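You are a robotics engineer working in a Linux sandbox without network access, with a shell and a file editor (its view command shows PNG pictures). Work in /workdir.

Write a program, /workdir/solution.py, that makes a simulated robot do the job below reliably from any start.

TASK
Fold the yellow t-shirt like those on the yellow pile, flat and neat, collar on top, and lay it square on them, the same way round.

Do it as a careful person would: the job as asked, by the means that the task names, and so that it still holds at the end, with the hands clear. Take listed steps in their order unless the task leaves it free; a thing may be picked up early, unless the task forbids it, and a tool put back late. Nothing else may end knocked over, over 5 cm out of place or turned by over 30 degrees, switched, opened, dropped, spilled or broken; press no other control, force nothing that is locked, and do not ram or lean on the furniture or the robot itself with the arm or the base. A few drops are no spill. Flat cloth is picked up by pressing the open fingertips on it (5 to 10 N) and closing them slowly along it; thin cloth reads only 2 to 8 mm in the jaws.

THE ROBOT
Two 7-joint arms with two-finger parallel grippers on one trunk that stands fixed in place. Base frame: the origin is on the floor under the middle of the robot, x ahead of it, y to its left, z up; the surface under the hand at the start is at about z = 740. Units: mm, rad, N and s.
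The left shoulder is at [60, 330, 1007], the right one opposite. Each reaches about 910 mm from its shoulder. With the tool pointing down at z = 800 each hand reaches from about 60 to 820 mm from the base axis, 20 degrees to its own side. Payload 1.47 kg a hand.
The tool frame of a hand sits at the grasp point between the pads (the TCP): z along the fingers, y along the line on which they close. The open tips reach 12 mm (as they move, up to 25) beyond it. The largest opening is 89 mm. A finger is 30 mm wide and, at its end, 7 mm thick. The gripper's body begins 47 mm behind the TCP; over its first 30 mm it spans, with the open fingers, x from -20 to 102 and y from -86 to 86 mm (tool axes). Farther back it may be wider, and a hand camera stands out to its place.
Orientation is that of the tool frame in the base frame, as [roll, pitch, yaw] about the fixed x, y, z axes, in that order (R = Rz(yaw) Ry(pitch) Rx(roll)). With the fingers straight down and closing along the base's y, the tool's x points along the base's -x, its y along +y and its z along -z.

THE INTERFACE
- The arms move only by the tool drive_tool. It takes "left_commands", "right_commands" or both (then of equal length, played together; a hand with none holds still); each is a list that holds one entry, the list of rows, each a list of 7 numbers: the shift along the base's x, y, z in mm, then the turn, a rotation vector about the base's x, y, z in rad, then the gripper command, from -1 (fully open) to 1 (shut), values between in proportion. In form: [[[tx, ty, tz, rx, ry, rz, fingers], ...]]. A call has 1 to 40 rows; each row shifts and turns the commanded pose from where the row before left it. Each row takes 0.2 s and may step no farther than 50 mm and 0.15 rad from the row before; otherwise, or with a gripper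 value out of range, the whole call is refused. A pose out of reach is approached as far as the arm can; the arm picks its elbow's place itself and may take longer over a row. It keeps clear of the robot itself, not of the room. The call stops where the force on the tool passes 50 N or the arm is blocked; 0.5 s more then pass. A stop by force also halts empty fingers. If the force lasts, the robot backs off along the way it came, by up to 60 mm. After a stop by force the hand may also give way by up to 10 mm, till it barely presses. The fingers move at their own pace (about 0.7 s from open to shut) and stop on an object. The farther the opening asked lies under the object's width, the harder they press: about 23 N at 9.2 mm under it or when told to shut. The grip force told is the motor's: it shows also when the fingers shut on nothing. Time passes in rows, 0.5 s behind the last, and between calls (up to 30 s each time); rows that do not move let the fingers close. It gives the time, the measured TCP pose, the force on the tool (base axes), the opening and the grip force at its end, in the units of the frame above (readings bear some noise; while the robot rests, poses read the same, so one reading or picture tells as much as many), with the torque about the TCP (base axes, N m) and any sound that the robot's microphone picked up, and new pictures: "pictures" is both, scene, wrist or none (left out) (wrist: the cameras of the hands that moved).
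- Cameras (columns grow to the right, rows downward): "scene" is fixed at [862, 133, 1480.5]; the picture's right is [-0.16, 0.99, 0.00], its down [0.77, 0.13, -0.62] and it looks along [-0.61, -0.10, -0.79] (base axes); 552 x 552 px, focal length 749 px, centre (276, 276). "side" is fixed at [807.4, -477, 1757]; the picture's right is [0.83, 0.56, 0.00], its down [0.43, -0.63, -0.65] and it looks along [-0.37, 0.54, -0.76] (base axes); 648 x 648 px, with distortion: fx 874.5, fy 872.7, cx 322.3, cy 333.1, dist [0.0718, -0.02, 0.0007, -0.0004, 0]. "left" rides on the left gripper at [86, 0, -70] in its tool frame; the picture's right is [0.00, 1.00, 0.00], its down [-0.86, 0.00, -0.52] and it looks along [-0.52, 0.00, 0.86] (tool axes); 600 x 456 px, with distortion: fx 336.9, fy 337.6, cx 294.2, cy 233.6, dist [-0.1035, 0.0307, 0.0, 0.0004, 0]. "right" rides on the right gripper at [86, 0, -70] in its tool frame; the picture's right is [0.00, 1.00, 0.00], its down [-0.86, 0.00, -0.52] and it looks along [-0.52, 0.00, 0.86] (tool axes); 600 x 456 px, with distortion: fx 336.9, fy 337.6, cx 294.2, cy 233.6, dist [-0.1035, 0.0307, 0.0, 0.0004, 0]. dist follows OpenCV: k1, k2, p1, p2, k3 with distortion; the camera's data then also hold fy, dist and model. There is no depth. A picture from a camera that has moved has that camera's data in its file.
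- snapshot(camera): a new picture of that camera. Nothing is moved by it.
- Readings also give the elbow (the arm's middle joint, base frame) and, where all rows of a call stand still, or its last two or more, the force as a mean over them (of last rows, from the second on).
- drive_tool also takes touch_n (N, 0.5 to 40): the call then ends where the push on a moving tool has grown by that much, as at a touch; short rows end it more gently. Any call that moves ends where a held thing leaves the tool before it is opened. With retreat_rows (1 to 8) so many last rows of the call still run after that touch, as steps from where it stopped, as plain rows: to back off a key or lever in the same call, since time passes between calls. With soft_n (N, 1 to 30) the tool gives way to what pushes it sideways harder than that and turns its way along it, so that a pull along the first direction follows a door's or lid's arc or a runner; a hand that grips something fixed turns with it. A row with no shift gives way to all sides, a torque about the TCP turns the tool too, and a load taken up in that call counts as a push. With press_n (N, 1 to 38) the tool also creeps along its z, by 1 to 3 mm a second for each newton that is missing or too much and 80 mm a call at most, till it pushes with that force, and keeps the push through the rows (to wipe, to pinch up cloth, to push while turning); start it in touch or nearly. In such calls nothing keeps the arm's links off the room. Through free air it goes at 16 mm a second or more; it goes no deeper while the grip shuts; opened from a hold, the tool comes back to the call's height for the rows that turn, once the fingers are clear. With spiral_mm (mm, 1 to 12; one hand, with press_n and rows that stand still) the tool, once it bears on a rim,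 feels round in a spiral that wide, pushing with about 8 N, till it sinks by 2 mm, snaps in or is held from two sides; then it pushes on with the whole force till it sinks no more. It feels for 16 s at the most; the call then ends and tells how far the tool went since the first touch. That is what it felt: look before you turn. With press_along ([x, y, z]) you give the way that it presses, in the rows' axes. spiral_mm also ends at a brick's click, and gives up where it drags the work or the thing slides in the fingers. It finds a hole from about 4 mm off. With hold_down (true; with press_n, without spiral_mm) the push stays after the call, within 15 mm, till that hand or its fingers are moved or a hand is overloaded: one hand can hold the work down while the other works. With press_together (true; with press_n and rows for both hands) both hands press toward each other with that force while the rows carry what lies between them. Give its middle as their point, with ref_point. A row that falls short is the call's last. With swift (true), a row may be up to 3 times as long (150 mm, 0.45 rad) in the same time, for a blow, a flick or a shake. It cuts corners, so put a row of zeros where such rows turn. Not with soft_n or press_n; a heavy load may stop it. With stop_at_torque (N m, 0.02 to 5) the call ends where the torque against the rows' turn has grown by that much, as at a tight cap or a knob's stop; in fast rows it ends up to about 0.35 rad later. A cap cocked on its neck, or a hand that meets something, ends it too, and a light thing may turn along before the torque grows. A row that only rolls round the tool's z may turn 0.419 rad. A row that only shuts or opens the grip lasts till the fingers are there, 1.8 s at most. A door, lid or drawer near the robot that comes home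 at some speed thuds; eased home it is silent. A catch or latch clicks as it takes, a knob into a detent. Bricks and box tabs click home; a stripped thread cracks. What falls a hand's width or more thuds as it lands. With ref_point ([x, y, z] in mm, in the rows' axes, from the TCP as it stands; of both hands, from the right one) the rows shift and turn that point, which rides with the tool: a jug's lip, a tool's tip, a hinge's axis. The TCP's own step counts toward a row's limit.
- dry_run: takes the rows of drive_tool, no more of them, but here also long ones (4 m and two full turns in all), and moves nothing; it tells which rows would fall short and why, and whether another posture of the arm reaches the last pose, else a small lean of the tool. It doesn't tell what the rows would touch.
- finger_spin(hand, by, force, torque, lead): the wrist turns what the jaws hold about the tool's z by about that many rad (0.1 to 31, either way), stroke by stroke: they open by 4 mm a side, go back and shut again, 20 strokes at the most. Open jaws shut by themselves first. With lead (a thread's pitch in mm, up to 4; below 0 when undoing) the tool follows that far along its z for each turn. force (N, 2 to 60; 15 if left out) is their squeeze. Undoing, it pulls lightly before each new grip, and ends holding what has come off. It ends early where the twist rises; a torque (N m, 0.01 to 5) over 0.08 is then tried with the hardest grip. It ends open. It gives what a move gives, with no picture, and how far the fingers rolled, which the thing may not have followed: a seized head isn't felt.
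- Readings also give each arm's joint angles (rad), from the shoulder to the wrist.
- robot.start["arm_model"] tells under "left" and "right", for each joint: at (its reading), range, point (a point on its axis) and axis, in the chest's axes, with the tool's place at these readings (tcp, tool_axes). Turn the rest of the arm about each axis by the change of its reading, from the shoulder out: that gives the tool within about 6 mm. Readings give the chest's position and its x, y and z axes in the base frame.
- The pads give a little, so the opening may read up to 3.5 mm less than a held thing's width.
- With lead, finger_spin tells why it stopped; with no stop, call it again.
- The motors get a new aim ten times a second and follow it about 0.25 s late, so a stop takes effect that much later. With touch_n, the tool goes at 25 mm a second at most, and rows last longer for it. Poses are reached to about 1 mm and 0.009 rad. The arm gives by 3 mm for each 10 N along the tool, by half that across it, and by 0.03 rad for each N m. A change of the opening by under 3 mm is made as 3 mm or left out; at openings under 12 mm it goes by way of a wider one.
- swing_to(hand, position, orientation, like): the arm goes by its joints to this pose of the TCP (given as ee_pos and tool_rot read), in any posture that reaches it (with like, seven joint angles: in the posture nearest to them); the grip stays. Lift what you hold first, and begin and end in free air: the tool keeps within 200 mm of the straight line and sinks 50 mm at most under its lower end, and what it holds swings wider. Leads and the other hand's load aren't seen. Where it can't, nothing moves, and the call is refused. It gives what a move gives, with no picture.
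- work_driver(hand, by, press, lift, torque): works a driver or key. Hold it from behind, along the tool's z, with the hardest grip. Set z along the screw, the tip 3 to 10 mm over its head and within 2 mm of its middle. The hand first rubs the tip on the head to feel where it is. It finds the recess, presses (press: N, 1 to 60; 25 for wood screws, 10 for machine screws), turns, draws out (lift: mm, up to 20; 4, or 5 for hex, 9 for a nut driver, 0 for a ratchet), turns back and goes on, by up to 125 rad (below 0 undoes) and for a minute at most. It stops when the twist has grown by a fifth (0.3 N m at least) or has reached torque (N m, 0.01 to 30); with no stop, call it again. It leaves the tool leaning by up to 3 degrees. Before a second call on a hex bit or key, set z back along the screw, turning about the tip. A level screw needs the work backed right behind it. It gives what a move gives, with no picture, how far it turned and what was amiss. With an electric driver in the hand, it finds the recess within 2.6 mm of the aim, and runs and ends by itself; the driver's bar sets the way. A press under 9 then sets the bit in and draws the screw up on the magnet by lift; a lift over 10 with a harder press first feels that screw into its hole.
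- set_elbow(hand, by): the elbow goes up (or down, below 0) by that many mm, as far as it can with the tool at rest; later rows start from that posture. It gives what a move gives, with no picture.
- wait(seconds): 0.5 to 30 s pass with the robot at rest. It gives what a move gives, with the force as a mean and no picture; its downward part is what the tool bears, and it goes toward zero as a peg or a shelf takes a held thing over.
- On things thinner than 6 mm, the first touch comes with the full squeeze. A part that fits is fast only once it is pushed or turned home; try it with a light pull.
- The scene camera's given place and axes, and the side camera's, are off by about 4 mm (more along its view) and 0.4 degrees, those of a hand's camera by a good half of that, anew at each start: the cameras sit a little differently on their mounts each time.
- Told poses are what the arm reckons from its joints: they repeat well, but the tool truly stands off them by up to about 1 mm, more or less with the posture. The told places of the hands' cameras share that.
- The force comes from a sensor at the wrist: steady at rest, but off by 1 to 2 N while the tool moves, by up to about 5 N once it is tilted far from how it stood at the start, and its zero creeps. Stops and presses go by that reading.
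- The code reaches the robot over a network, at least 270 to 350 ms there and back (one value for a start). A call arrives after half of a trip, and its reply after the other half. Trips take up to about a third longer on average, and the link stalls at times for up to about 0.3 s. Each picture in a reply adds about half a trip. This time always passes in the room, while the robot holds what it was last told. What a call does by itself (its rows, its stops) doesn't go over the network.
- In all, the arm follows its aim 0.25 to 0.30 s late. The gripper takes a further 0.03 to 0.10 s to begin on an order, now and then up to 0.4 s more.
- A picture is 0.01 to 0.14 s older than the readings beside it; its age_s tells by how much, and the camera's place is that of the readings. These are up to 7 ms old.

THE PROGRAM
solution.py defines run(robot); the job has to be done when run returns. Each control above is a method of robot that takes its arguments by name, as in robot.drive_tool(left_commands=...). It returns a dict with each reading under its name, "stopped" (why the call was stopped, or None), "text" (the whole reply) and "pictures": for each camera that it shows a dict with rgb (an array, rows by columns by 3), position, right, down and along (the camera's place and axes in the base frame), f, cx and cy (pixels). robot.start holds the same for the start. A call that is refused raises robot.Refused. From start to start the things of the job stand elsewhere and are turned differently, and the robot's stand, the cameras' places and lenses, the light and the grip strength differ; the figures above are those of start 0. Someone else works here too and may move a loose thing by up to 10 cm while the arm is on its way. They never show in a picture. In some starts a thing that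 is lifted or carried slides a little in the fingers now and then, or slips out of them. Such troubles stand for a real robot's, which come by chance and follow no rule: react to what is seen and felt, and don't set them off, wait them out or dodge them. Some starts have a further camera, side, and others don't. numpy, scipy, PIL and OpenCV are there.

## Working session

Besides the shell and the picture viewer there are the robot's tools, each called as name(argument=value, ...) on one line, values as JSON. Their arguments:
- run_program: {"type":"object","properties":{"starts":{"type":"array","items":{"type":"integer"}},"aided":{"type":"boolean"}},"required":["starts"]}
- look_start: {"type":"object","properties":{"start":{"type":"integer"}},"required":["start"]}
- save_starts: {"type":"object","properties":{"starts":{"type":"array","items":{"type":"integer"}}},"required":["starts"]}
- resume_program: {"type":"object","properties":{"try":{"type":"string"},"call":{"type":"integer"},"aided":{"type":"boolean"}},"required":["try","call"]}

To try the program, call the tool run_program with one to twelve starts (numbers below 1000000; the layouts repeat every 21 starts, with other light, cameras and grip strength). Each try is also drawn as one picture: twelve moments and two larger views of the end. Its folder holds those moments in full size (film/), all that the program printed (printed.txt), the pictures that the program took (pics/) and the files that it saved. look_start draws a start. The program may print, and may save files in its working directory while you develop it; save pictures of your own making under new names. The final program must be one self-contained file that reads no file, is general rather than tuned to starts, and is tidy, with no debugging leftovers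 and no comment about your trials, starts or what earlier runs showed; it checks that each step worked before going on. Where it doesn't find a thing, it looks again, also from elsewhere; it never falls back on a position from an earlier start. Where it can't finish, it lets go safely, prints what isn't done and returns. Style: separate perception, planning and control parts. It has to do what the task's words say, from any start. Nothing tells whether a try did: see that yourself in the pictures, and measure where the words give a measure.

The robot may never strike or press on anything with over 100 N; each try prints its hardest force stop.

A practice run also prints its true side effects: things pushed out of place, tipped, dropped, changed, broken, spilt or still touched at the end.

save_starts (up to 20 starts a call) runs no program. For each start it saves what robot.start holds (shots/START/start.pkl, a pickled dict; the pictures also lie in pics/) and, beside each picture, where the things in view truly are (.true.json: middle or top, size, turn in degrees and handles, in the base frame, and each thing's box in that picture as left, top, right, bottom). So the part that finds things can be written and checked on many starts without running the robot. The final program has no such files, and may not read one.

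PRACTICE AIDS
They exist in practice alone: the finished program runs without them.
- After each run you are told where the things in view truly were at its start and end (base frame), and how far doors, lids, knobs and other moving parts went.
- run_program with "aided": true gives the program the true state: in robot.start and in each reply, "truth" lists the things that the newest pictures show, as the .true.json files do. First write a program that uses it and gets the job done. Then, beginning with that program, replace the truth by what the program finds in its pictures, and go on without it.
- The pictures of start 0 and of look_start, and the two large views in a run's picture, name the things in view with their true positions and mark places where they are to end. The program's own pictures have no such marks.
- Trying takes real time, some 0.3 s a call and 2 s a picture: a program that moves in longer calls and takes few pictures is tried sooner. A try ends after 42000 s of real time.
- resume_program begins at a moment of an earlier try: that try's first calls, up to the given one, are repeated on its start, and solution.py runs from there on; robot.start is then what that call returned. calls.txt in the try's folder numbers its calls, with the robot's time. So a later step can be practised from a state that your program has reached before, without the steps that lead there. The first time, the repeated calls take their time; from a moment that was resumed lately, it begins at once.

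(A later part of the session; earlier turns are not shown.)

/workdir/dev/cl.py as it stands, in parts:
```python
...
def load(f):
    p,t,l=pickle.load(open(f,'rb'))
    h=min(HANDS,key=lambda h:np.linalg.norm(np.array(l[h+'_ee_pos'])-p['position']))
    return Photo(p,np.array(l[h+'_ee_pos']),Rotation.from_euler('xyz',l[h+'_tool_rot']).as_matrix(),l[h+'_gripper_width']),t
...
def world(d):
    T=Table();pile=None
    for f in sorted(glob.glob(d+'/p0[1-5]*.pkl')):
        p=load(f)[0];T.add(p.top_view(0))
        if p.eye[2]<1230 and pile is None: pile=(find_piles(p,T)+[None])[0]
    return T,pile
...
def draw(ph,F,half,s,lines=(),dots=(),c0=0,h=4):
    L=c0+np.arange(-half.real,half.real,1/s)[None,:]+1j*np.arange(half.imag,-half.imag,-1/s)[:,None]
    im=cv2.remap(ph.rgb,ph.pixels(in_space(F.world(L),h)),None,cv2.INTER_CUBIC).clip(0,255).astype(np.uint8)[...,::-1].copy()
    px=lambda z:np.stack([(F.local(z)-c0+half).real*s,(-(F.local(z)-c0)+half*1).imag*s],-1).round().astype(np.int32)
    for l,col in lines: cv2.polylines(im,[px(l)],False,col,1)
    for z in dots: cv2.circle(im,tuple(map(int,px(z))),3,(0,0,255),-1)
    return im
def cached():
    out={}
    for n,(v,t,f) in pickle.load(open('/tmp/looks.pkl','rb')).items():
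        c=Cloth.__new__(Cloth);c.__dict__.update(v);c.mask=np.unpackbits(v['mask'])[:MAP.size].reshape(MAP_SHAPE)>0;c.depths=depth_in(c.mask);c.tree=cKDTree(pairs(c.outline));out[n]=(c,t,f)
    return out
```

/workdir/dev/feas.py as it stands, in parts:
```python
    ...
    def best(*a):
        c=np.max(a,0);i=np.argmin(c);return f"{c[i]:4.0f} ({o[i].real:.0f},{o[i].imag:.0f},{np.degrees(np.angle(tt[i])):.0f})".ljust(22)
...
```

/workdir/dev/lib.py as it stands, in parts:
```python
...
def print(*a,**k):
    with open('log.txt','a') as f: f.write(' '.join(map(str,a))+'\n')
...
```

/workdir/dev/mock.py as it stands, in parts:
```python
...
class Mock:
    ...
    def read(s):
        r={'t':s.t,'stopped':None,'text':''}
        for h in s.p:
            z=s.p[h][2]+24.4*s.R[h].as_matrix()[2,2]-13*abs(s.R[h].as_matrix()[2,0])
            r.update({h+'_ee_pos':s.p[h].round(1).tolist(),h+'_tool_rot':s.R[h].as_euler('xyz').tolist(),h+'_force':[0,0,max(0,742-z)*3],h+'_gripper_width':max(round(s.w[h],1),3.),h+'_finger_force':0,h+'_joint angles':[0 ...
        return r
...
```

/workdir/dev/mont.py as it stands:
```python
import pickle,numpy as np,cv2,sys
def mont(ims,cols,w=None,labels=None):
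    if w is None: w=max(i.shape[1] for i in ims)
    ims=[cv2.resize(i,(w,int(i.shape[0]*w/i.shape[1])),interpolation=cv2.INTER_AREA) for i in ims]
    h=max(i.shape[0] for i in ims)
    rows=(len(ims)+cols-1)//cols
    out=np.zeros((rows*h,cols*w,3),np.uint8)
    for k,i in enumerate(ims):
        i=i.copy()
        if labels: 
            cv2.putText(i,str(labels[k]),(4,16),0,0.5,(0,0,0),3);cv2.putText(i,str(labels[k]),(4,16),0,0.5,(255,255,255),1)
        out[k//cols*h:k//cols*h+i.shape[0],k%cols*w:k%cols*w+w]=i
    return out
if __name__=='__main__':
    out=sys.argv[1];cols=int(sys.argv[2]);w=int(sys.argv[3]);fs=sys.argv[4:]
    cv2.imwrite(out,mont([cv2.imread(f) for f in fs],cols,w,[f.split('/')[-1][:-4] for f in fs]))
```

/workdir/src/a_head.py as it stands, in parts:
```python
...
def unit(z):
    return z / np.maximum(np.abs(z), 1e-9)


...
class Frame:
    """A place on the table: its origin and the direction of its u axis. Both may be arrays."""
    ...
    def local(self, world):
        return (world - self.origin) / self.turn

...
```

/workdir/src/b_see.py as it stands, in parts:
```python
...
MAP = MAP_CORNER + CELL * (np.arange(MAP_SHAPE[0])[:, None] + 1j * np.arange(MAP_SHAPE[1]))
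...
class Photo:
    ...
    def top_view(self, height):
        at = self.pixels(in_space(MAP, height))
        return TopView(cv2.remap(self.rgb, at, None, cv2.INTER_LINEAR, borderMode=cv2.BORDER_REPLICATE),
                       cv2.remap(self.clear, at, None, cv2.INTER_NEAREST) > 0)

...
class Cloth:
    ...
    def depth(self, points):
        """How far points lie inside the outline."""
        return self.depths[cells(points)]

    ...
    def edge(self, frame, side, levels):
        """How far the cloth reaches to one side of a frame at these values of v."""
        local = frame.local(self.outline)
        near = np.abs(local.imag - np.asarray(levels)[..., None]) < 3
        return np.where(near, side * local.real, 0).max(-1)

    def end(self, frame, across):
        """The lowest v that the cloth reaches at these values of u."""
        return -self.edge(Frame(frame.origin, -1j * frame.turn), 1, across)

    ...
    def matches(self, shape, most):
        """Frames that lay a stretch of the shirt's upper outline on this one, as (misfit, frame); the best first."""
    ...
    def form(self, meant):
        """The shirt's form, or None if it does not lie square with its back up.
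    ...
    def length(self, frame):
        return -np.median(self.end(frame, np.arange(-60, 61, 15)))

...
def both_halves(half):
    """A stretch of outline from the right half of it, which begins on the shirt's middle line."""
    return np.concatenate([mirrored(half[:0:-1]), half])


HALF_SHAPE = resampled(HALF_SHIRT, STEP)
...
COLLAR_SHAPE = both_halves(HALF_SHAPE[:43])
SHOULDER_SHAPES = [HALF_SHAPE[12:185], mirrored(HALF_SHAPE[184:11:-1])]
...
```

View /workdir/view/a.png

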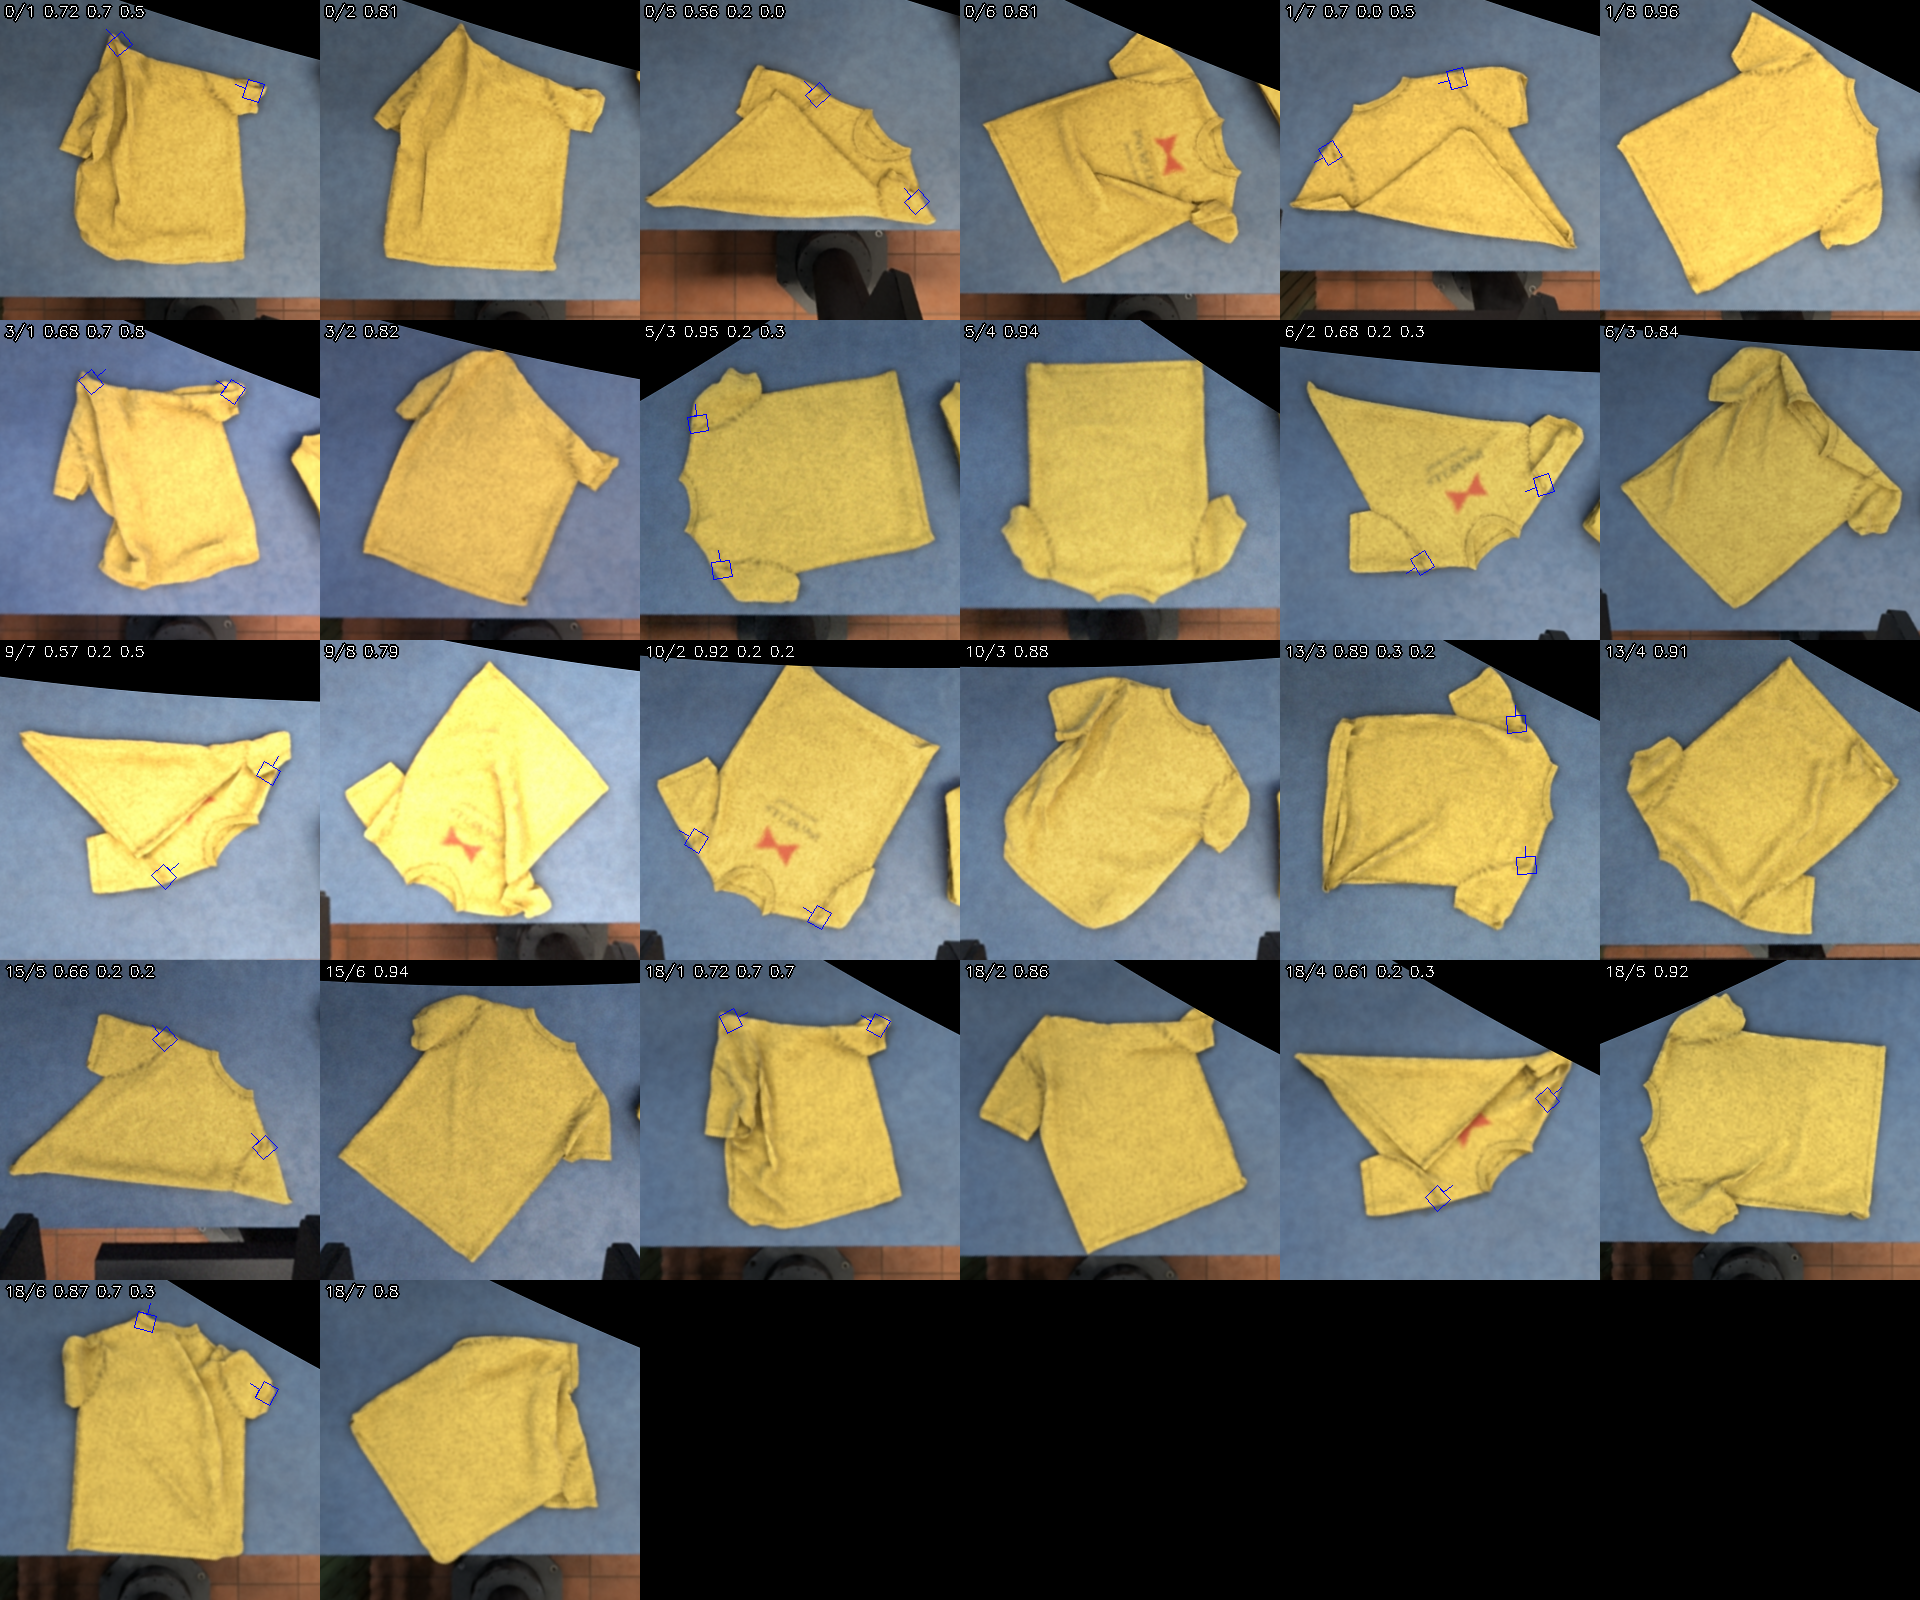

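```bash
cd /workdir && grep -n -A22 "def lay" dev/src_v2/e_job.py | cut -c1-170; grep -n -A8 "def course" dev/src_v2/c_plan.py | cut -c1-170; grep -n "^P = " -A3 dev/src_v2/a_head.py; awk '/> spread/{n++} n==3' runs/014_start10/log.txt | head -22 | cut -c1-250
```

```text
187:    def lay(self, hold, order, site, stance):
188-        """Let the hanging shirt touch the table with its lower end, and draw it out flat."""
189-        start, end = hold.course(site, order)
190-        now = {hand: pose.point for hand, pose in stance.items()}, stance["left"].height
191-        approach = glide(now, (start[0], max(now[1], start[1])))
192-        stances, _ = self.plan.carry(stance, approach + glide(start, end))
193-        self.near = site.world(hold.footprint.mean())
194-        self.arms.carry(stances, [35] * len(approach) + [P["pace"]] * (len(stances) - len(approach)))
195-        self.arms.release(stances[-1], site.turn * hold.lead)
196-
197-    # ---- folding
198-
199-    def next_folds(self, form):
200-        """The folds that may come next."""
201-        cloth, frame = self.cloth, form.frame
202-        if len(form.folded) == 2:
203-            return [cross_fold([cloth.corner_grip(frame, side, 20 + 1j * P["fold_inset"]) for side in (1, -1)])]
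204-        line = PILE_HALF.real + np.clip(sum(PILE_HALF.real - reach for reach in form.folded.values()) * 0.6, -8, 8)
205-        return [side_fold(side, cloth.sleeve_grip(frame, side, P["fold_inset"] + 3), cloth.corner_grip(frame, side, P["fold_inset"] + 18j), line)
206-                for side in (1, -1) if side not in form.folded]
207-
208-    def fold(self, form):
209-        """Make the next fold; gives False if the hands cannot do that, and what follows, where the shirt lies."""
95:    def course(self, site, order):
96-        """Where the hands are, as (points, height), when they begin and when they end laying it at a site."""
97-        end = {hand: site.world(self.places[i]) for hand, i in zip(HANDS, order)}
98-        back = site.turn * self.lead * (self.length + P["extra"])
99-        return ({hand: point - back for hand, point in end.items()}, self.length + 5.0), (end, P["end"])
100-
101-
102-@dataclass
103-class Fold:
14:P = dict(arc=140, inset=12, extra=50, end=12, sleeve=1.25, takeup=10.0, takeup2=35.0, hem_v=85.0, top_v=75.0, slay=False, tension=3.0, layers=10.0, layers2=22.0, one_hand=1.5,
15-         spine_end=20.0, spine_drag=0.0, spine_h=18.0, still=5, shut=5, sweep=40.0, anchor=1.0, fold_inset=13.0, spine_open=50.0,
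16-         spine_inset=18.0, force_hem=False, hands=2, rounds=9, pace=25, slack=6.0)
17-HANDS = ("left", "right")
> spread
  way hem 3.77 F[(720,195) -135]
  way shoulders 3.12 F[(750,210) -128]
  > take {l:P[(515,509) h0 yaw58 lean0.20@58] r:P[(376,285) h0 yaw58 lean0.20@58]}
    #62 drive10 t=142.9/1900 l:[ 556.6  443.6 1030. ]F[-0.1  0.1  0. ]w34.4 J[-0.3 -0.2  1.   0.6] ey341 r:[ 368.4   76.7 1005.8]F[0.  0.  0.3]w34.1 J[ 0.5 -0.   1.   0.3] ey-290  
    #63 drive5 t=145.6/1902 l:[512.9 503.8 937. ]F[0.2 0.1 0. ]w34.4 J[-0.3 -0.2  0.8  0.8] ey346 r:[373.8 280.2 936.7]F[ 0.  -0.1  0.4]w34.1 J[ 0.5 -0.4  1.1  0.3] ey-160  
    #64 drive2 t=146.9/1903 l:[512.6 505.3 877. ]F[0.4 0.1 0. ]w34.4 J[-0.3 -0.2  0.6  0.8] ey347 r:[373.  281.  876.1]F[-0.1 -0.2  0.6]w34.1 J[ 0.5 -0.5  0.9  0.3] ey-153  
    #65 snap p14_left open=0.92
    changed 0.00
    #66 snap p15_right open=0.92
    changed 32.00
    #67 drive2 t=150.1/1907 l:[512.  504.7 816.2]F[0.1 0.1 0. ]w34.4 J[-0.3 -0.1  0.5  0.8] ey349 r:[374.2 280.9 815.8]F[ 0.  -0.2  0.2]w34.1 J[ 0.5 -0.5  0.8  0.4] ey-142  
    #68 drive5 t=152.8/1918 l:[512.4 504.5 771.1]F[0.3 0.3 0. ]w34.4 J[-0.3 -0.1  0.3  0.8] ey350 r:[374.1 281.1 771.3]F[-0.1 -0.2  0.3]w34.1 J[ 0.4 -0.5  0.7  0.4] ey-132  
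    #69 drive12 t=162.3/2078 l:[514.3 503.9 769.2]F[ 0.9 -1.   5.1]w4.0 J[-0.3 -0.1  0.3  0.8] ey350 r:[375.  282.1 768.8]F[ 0.3 -1.1  6. ]w3.1 J[ 0.4 -0.5  0.7  0.4] ey-132  
  #70 drive10 t=166.0/2138 l:[ 485.8  400.  1009.8]F[ 0.  -0.3 -0.2]w4.0 J[-0.2 -0.2  1.1  1.3] ey340 r:[ 399.7  147.8 1007.8]F[0.1 0.  0. ]w2.8 J[ 0.7 -0.1  1.  -0.2] ey-258  
  #71 drive10 t=169.7/2196 l:[ 445.   259.5 1196.9]F[ 0.1 -0.1  0. ]w4.0 J[0.  0.  1.8 1.7] ey331 r:[ 433.8  -13.3 1197.6]F[ 0.  -0.2  0.3]w2.8 J[ 0.6  0.2  1.6 -0.9] ey-299  
  #72 drive10 t=172.6/2238 l:[ 453.7  510.  1197.5]F[ 0.1  0.4 -0.7]w4.0 J[-0.4  0.   1.7  0.7] ey350 r:[ 326.5  259.6 1199.3]F[0.4 0.  0. ]w2.8 J[ 0.7 -0.2  1.1  0.2] ey-241  
  #73 drive10 t=176.2/2291 l:[ 511.   559.9 1084. ]F[ 0.2 -0.2 -0.3]w4.0 J[-0.5  0.3  1.3  0.3] ey358 r:[ 351.2  326.3 1083.9]F[ 0.1 -0.1  0.5]w2.8 J[ 0.7 -0.3  0.5  0.4] ey-220  
  #74 drive10 t=179.3/2336 l:[642.7 459.5 924.6]F[-0.3 -0.2 -0.5]w4.0 J[-0.4  0.5  0.9  0.3] ey341 r:[482.7 227.8 925.5]F[0.1 0.1 0.5]w2.8 J[ 0.7 -0.3  0.4  0.1] ey-246  
  #75 drive10 t=182.5/2386 l:[779.9 353.4 774.9]F[-0.3  0.2  0.1]w4.0 J[-0.3  0.5  0.8  0.5] ey317 r:[620.1 130.2 774.3]F[0.1 0.2 0.8]w2.8 J[ 0.5 -0.4  0.7 -0.1] ey-218  
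  #76 drive4 t=184.2/2408 l:[794.9 342.7 779. ]F[ 0.   0.2 -0.1]w34.1 J[-0.3  0.5  0.8  0.6] ey315 r:[635.4 120.7 779.8]F[ 0.1 -0.4  0.7]w33.5 J[ 0.5 -0.4  0.7 -0.1] ey-222  
  #77 drive6 t=187.1/2420 l:[820.2 323.8 888.2]F[0.1 0.1 0.1]w34.1 J[-0.3  0.5  1.1  0.7] ey318 r:[660.5 101.3 889. ]F[ 0.  -0.1  0.6]w33.5 J[ 0.5 -0.4  0.9 -0.2] ey-233  
```

```bash
cd /workdir && python dev/ba.py 014 hem 8 240
```

```text
26
```

View /workdir/view/a.png

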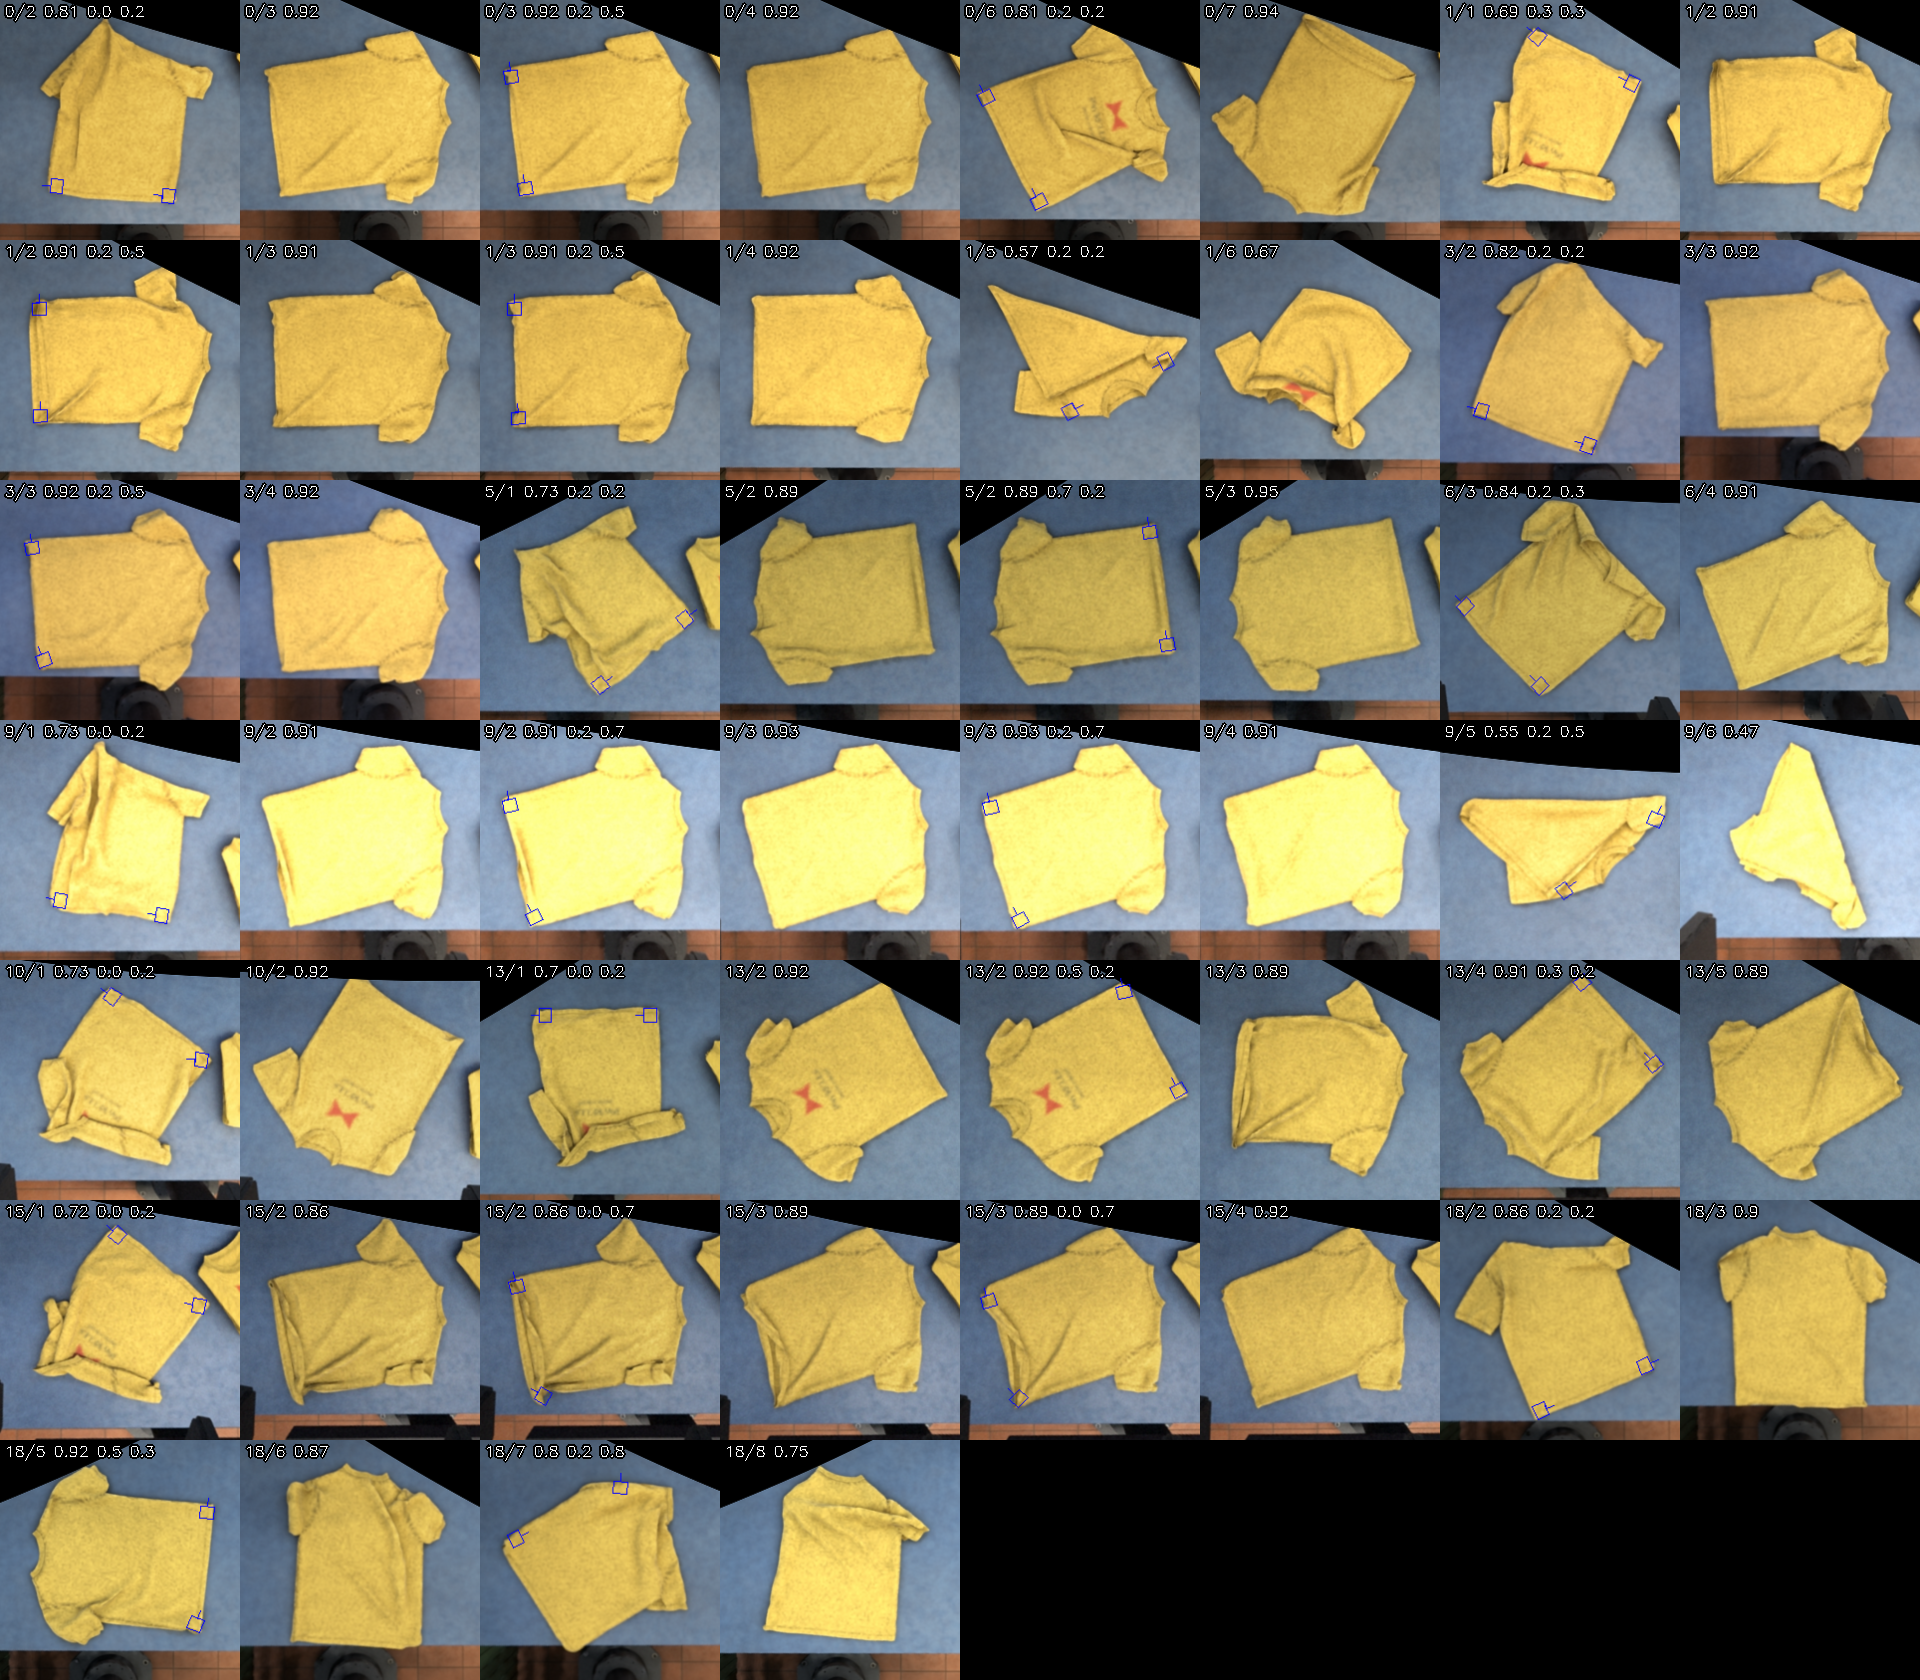

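```bash
cd /workdir && cat > dev/t10.py <<'E'
exec(open('dev/cl.py').read())
C=cached()
def narrow(k): 
    h=HALF_SHAPE[k:43+k//2]; return both_halves(h-h[0].real)
SH={k:narrow(k) for k in (0,4,8,12)}
rows=[]
for n,(c,t,f) in C.items():
    if not t or t['lies_open']<0.5: continue
    neck=complex(*t['neck'][:2]);best=[]
    for k,s in SH.items():
        for m,F in c.matches(s,4.5): best.append((m,k,abs(F.world(-20j)-neck),F))
    half=[(m,abs(F.world(-20j)-neck)) for s in SHOULDER_SHAPES for m,F in c.matches(s,4.5)]
    good=sorted([b for b in best if b[2]<25],key=lambda b:b[0]);bad=sorted([b for b in best if b[2]>=25],key=lambda b:b[0])
    rows.append((n,t['lies_open'],good[0][:3] if good else None,bad[0][:3] if bad else None,min(half) if half else None,c.depth(neck)))
f=lambda r:'-' if r is None else '/'.join(f'{x:.1f}' if i==0 else f'{x:.0f}' for i,x in enumerate(r))
print(' | '.join(f"{r[0][2:]} {f(r[2])}"+(f" BAD{f(r[3])}" if r[3] and r[3][0]<3.6 else '')+(f" h{f(r[4])}" if r[4] and r[4][0]<3.9 and (r[2] is None or r[2][0]>3 or r[4][1]>25) else '') for r in rows if r[1]>.78 or (r[3] and r[3][0]<3.6) or (r[2] and r[2][0]>2.8)))
E
python dev/t10.py; grep -A22 "> deliver" runs/014_start13/log.txt | cut -c1-235; grep -B1 "> look" runs/014_start13/log.txt | tail -2;  grep -E "drive|top" runs/013_start7/log.txt | tail -9 | cut -c1-200
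```

```text
0/15/1 4.4/12/25 h2.8/6 | 0/18/1 3.2/8/19 h2.4/9 | 0/2/2 - | 0/5/2 2.4/0/11 | 0/7/2 - BAD3.5/0/107 | 1/1/2 - BAD3.3/12/26 h2.2/6 | 1/1/5 1.3/0/8 BAD2.4/0/100 | 1/1/6 1.8/0/8 | 1/16/2 - | 1/16/3 1.3/0/10 | 1/16/4 1.2/4/8 BAD3.6/8/86 | 1/17/2 3.6/0/6 | 1/17/4 - BAD2.9/12/87 | 1/17/5 4.4/4/7 | 1/18/1 3.5/4/13 h1.9/7 | 1/2/2 4.4/12/23 h3.0/6 | 1/2/4 2.9/0/13 | 1/2/5 - | 1/2/6 0.9/0/7 | 1/2/7 1.4/0/8 BAD3.5/12/78 | 1/5/4 1.5/0/13 | 1/7/2 1.7/0/11 BAD3.5/0/97 | 1/7/3 1.0/0/11 | 1/8/3 1.9/4/13 BAD3.4/12/200 h3.0/30 | 1/8/4 2.0/4/15 h3.2/29 | 1/8/5 2.4/4/14 h2.6/28 | 1/8/6 2.3/4/13 | 1/8/7 2.1/4/13 | 1/8/8 2.2/4/12 | 4/0/2 - | 4/0/3 1.7/4/8 | 4/0/4 1.4/4/9 | 4/0/6 1.8/0/5 | 4/0/7 1.9/4/10 | 4/0/8 1.9/0/10 | 4/1/2 3.4/8/12 | 4/1/3 2.9/8/12 | 4/1/4 1.9/4/11 | 4/1/8 2.1/0/7 | 4/10/2 2.7/4/3 | 4/10/3 3.5/0/8 | 4/10/4 3.3/0/8 BAD3.5/12/381 | 4/10/5 3.3/0/8 BAD3.5/12/380 | 4/10/6 3.3/0/8 BAD3.5/12/381 | 4/10/7 3.3/0/8 | 4/10/8 3.3/0/9 BAD3.5/12/381 | 4/13/2 1.8/4/6 BAD3.4/0/100 | 4/13/3 2.2/4/11 h3.5/26 | 4/13/4 2.0/4/5 | 4/13/5 2.5/0/8 | 4/15/2 2.9/8/16 | 4/15/3 2.3/4/14 | 4/15/4 1.2/4/14 | 4/15/6 2.1/0/12 | 4/18/1 - BAD3.4/12/353 | 4/18/2 - | 4/18/3 2.4/4/15 | 4/18/5 3.2/0/3 | 4/18/6 3.5/4/16 BAD2.7/0/101 | 4/18/7 - h3.7/260 | 4/18/8 3.3/0/8 | 4/3/2 - | 4/3/3 1.5/4/11 | 4/3/4 1.6/4/9 | 4/5/2 3.5/8/11 | 4/5/3 2.2/4/10 | 4/5/4 2.2/0/9 | 4/6/3 - | 4/6/4 2.3/0/12 | 4/6/5 3.1/4/12 | 4/9/2 2.1/4/11 | 4/9/3 2.6/4/10 | 4/9/4 1.1/4/8 | 4/9/8 2.0/0/5
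> deliver Form
  delivery [1.53 3.78 3.13]
  > take {l:P[(586,113) h0 yaw23 lean0.20@-157] r:P[(447,51) h0 yaw23 lean0.35@23]} 50.00 20.00
    #155 drive10 t=378.3/3700 l:[590.2 113.3 937.2]F[0.8 0.8 0. ]w49.7 J[-0.2  0.2  1.4  0.6] ey252 r:[439.2  47.2 937.6]F[ 0.1  0.1 -0.2]w49.7 J[ 0.7 -0.3  0.6  0.7] ey-289  
    #156 drive2 t=380.3/3701 l:[591.3 115.3 876. ]F[0.7 0.5 0. ]w49.7 J[-0.2  0.2  1.2  0.6] ey247 r:[440.2  48.1 879.1]F[-0.1  0.3 -0.1]w49.7 J[ 0.7 -0.6  0.5  0.8] ey-283  
    #157 snap p40_left open=0.26
    changed 0.00
    #158 snap p41_right open=0.26
    changed 0.00
    #159 drive2 t=382.7/3704 l:[589.8 114.8 831.3]F[0.8 0.7 0.1]w49.7 J[-0.2  0.3  1.1  0.6] ey242 r:[439.3  46.8 831.5]F[0.  0.4 0.1]w49.7 J[ 0.6 -0.8  0.4  1. ] ey-276  
    #160 drive5 t=385.4/3720 l:[590.9 114.3 785.6]F[0.5 0.6 0.2]w49.7 J[-0.2  0.3  1.   0.6] ey236 r:[439.6  48.  787.2]F[ 0.1  0.1 -0.1]w49.7 J[ 0.5 -1.   0.4  1.2] ey-261  
    #161 drive12 t=395.0/3919 l:[591.6 114.3 773.3]F[-0.5  1.4  5.9]w8.8 J[-0.2  0.3  1.   0.6] ey234 r:[439.8  49.  771.2]F[-0.1  0.5  5.2]w8.5 J[ 0.4 -1.   0.3  1.2] ey-254  
  #162 drive35 t=402.9/4062 l:[ 587.1 -255.3 1028.5]F[ 2.8 -1.4 -0.1]w7.9 J[-0.2  0.1  0.5  1.9] ey151 r:[ 666.6 -403.8 1027.6]F[-2.8  2.6  0.1]w7.9 J[-0.3  0.3  1.4 -2. ] ey-337  
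  > pile_moved {l:(76,-191) r:(-76,-194)}
    #163 snap p42_left open=0.1
    #164 snap p43_right open=0.1
    piles [(3,-1)]
  < pile_moved False
  #165 drive21 t=409.0/4191 l:[ 410.5 -347.5  827.8]F[ 2.6 -0.7  0.6]w7.6 J[0.  0.4 0.6 2.2] ey102 r:[ 493.8 -497.   825.2]F[-0.8  1.8  0.3]w7.9 J[-0.4  0.   1.6 -2.1] ey-344  
  #166 drive4 t=411.4/4242 l:[ 393.8 -357.6  826.6]F[0.8 0.9 0.2]w33.7 J[0.  0.4 0.6 2.2] ey97 r:[ 479.8 -503.6  824.2]F[0.8 0.2 0.4]w34.0 J[-0.4  0.   1.6 -2.1] ey-346  
  #167 drive6 t=413.4/4271 l:[ 367.1 -370.8  935.9]F[ 0.8  0.8 -1. ]w33.7 J[-0.1  0.4  0.8  2.3] ey108 r:[ 451.3 -519.3  935. ]F[ 0.3  0.1 -0.7]w34.0 J[-0.5 -0.1  1.8 -2.2] ey-345  
< deliver True
> lies_on_pile
< find_pile True
> look
    #32 drive5 t=328.7/450 l:[432.6 111.5 786.6]F[0.3 1.3 0.5]w50.0 r:[579.7 132.8 786.9]F[ 0.6 -0.5  0.2]w50.0  
    #33 drive10 t=333.4/569 l:[432.4 111.  772.7]F[0.  0.6 5.3]w7.2 r:[580.6 134.7 775.6]F[ 0.  -0.3  5.7]w8.0  
  #34 drive24 t=339.3/768 l:[ 671.5 -129.1 1052.5]F[-0.1  0.5  0.5]w4.8 r:[ 708.7 -277.  1052.1]F[0.6 0.  0. ]w7.2  
  #38 drive25 t=347.0/1062 l:[ 444.2 -200.4  827.3]F[0.  0.6 1.1]w4.8 r:[ 482.1 -346.   826.7]F[1.1 0.2 0.5]w7.2  
  #39 drive3 t=348.5/1113 l:[ 429.6 -205.7  826.1]F[-0.5  1.1  0.6]w34.0 r:[ 465.9 -351.2  826.2]F[ 0.8 -0.7  0.3]w34.4  
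  #40 drive6 t=351.4/1159 l:[ 398.8 -214.9  936.9]F[-0.6  1.   0.8]w34.0 r:[ 437.2 -360.4  935.4]F[ 0.9 -0.8  0.3]w34.4  
  #41 drive15 t=356.1/1163 l:[ 345.9  369.1 1145.4]F[ 0.   0.7 -0.1]w88.4 r:[ 513.1 -258.3 1085.1]F[ 0.9 -1.   0.1]w88.8  
  #42 drive1 t=357.2/1164 r:[ 513.2 -258.3 1085.2]F[ 0.9 -1.1  0. ]w88.8  
  top (1,9) 0.27
```

```bash
cd /workdir && cat > dev/t11.py <<'E'
exec(open('dev/cl.py').read())
C=cached();ims=[];lab=[]
def narrow(k): 
    h=HALF_SHAPE[k:43+k//2]; return both_halves(h-h[0].real)
for n,(c,t,f) in C.items():
    if not t or t['lies_open']<0.86 or c.print_area>150: continue
    hem=c.hem();ms=c.matches(COLLAR_SHAPE,3.2)
    if hem is None or not ms: continue
    m,col=min(ms,key=lambda a:abs(abs(a[1].origin-np.mean(hem))-421)+abs(np.angle(a[1].turn/(hem[0]-hem[1])))*200)
    F=Frame(col.origin,-1j*unit(col.origin-np.mean(hem)));L=c.length(F)
    ask=np.angle(np.array([col.turn,hem[0]-hem[1]])/F.turn)
    lv=np.arange(-240,-L+15,-20);e=[c.edge(F,s,lv) for s in(1,-1)];end=c.end(F,np.arange(-130,131,10))
    ph=load(f[0])[0];v=ph.top_view(4.);lum=np.log(v.rgb.sum(-1)+1);w=(c.depths>6)&v.seen
    bl=lambda s:cv2.GaussianBlur(lum*w,(0,0),s)/np.maximum(cv2.GaussianBlur(w*1.,(0,0),s),1e-3)
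    d=bl(2)-bl(8);loc=F.local(MAP);tr=w&(abs(loc.real)<125)&(loc.imag<-45)&(loc.imag>-L+30)
    a=[(np.abs(d[tr])>x).sum()*4 for x in (.03,.05)]
    print(n,t['lies_open'],f'm{m:.1f} L{L:.0f} ask{np.round(ask,2)} w{(e[0]+e[1]).min():.0f}-{(e[0]+e[1]).max():.0f} end{np.ptp(end):.0f} ridge',a,'OK' if c.form(None) else '')
    ims.append(draw(ph,F,250+250j,.54,c0=-200j));lab.append(n[2:]+f' {a[0]} {a[1]}')
cv2.imwrite('view/a.png',mont(ims,7,270,lab))
E
python dev/t11.py
```

```text
010/5/2 0.88 m2.4 L425 ask[0.01 0.02] w294-310 end14 ridge [np.int64(9104), np.int64(3020)] OK
011/1/5 0.87 m1.3 L425 ask[0.05 0.07] w291-306 end17 ridge [np.int64(7280), np.int64(2928)] OK
011/1/6 0.91 m1.8 L424 ask[-0.01 -0.01] w314-320 end7 ridge [np.int64(5064), np.int64(908)] OK
011/16/3 0.92 m1.3 L432 ask[-0.03 -0.02] w315-320 end6 ridge [np.int64(1428), np.int64(168)] OK
011/2/6 0.91 m0.9 L427 ask[-0.   -0.02] w314-319 end9 ridge [np.int64(6160), np.int64(1148)] OK
011/5/4 0.9 m1.5 L425 ask[ 0.07 -0.02] w312-318 end10 ridge [np.int64(8460), np.int64(2408)] OK
011/7/2 0.91 m1.7 L429 ask[-0.02  0.04] w305-314 end20 ridge [np.int64(4712), np.int64(676)] OK
011/7/3 0.89 m1.0 L433 ask[-0.01 -0.01] w314-319 end6 ridge [np.int64(8352), np.int64(2248)] OK
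014/0/7 0.94 m2.8 L439 ask[-0.1  -0.04] w310-321 end12 ridge [np.int64(11420), np.int64(3888)] OK
014/1/8 0.96 m2.1 L431 ask[-0.05 -0.01] w320-324 end7 ridge [np.int64(740), np.int64(268)] OK
014/13/5 0.89 m2.5 L416 ask[-0.05 -0.06] w310-319 end18 ridge [np.int64(15132), np.int64(5812)] OK
014/15/6 0.94 m2.1 L428 ask[-0.01  0.02] w311-315 end5 ridge [np.int64(8616), np.int64(2712)] OK
014/18/6 0.87 m2.7 L414 ask[-0.15  0.26] w294-326 end65 ridge [np.int64(16844), np.int64(6212)] 
014/5/3 0.95 m2.8 L429 ask[-0.09  0.02] w321-327 end4 ridge [np.int64(3816), np.int64(680)] 
014/5/4 0.94 m2.2 L432 ask[-0.07 -0.03] w319-321 end6 ridge [np.int64(4296), np.int64(392)] OK
014/6/4 0.91 m2.3 L431 ask[-0.01 -0.05] w309-313 end8 ridge [np.int64(10996), np.int64(2580)] OK
```

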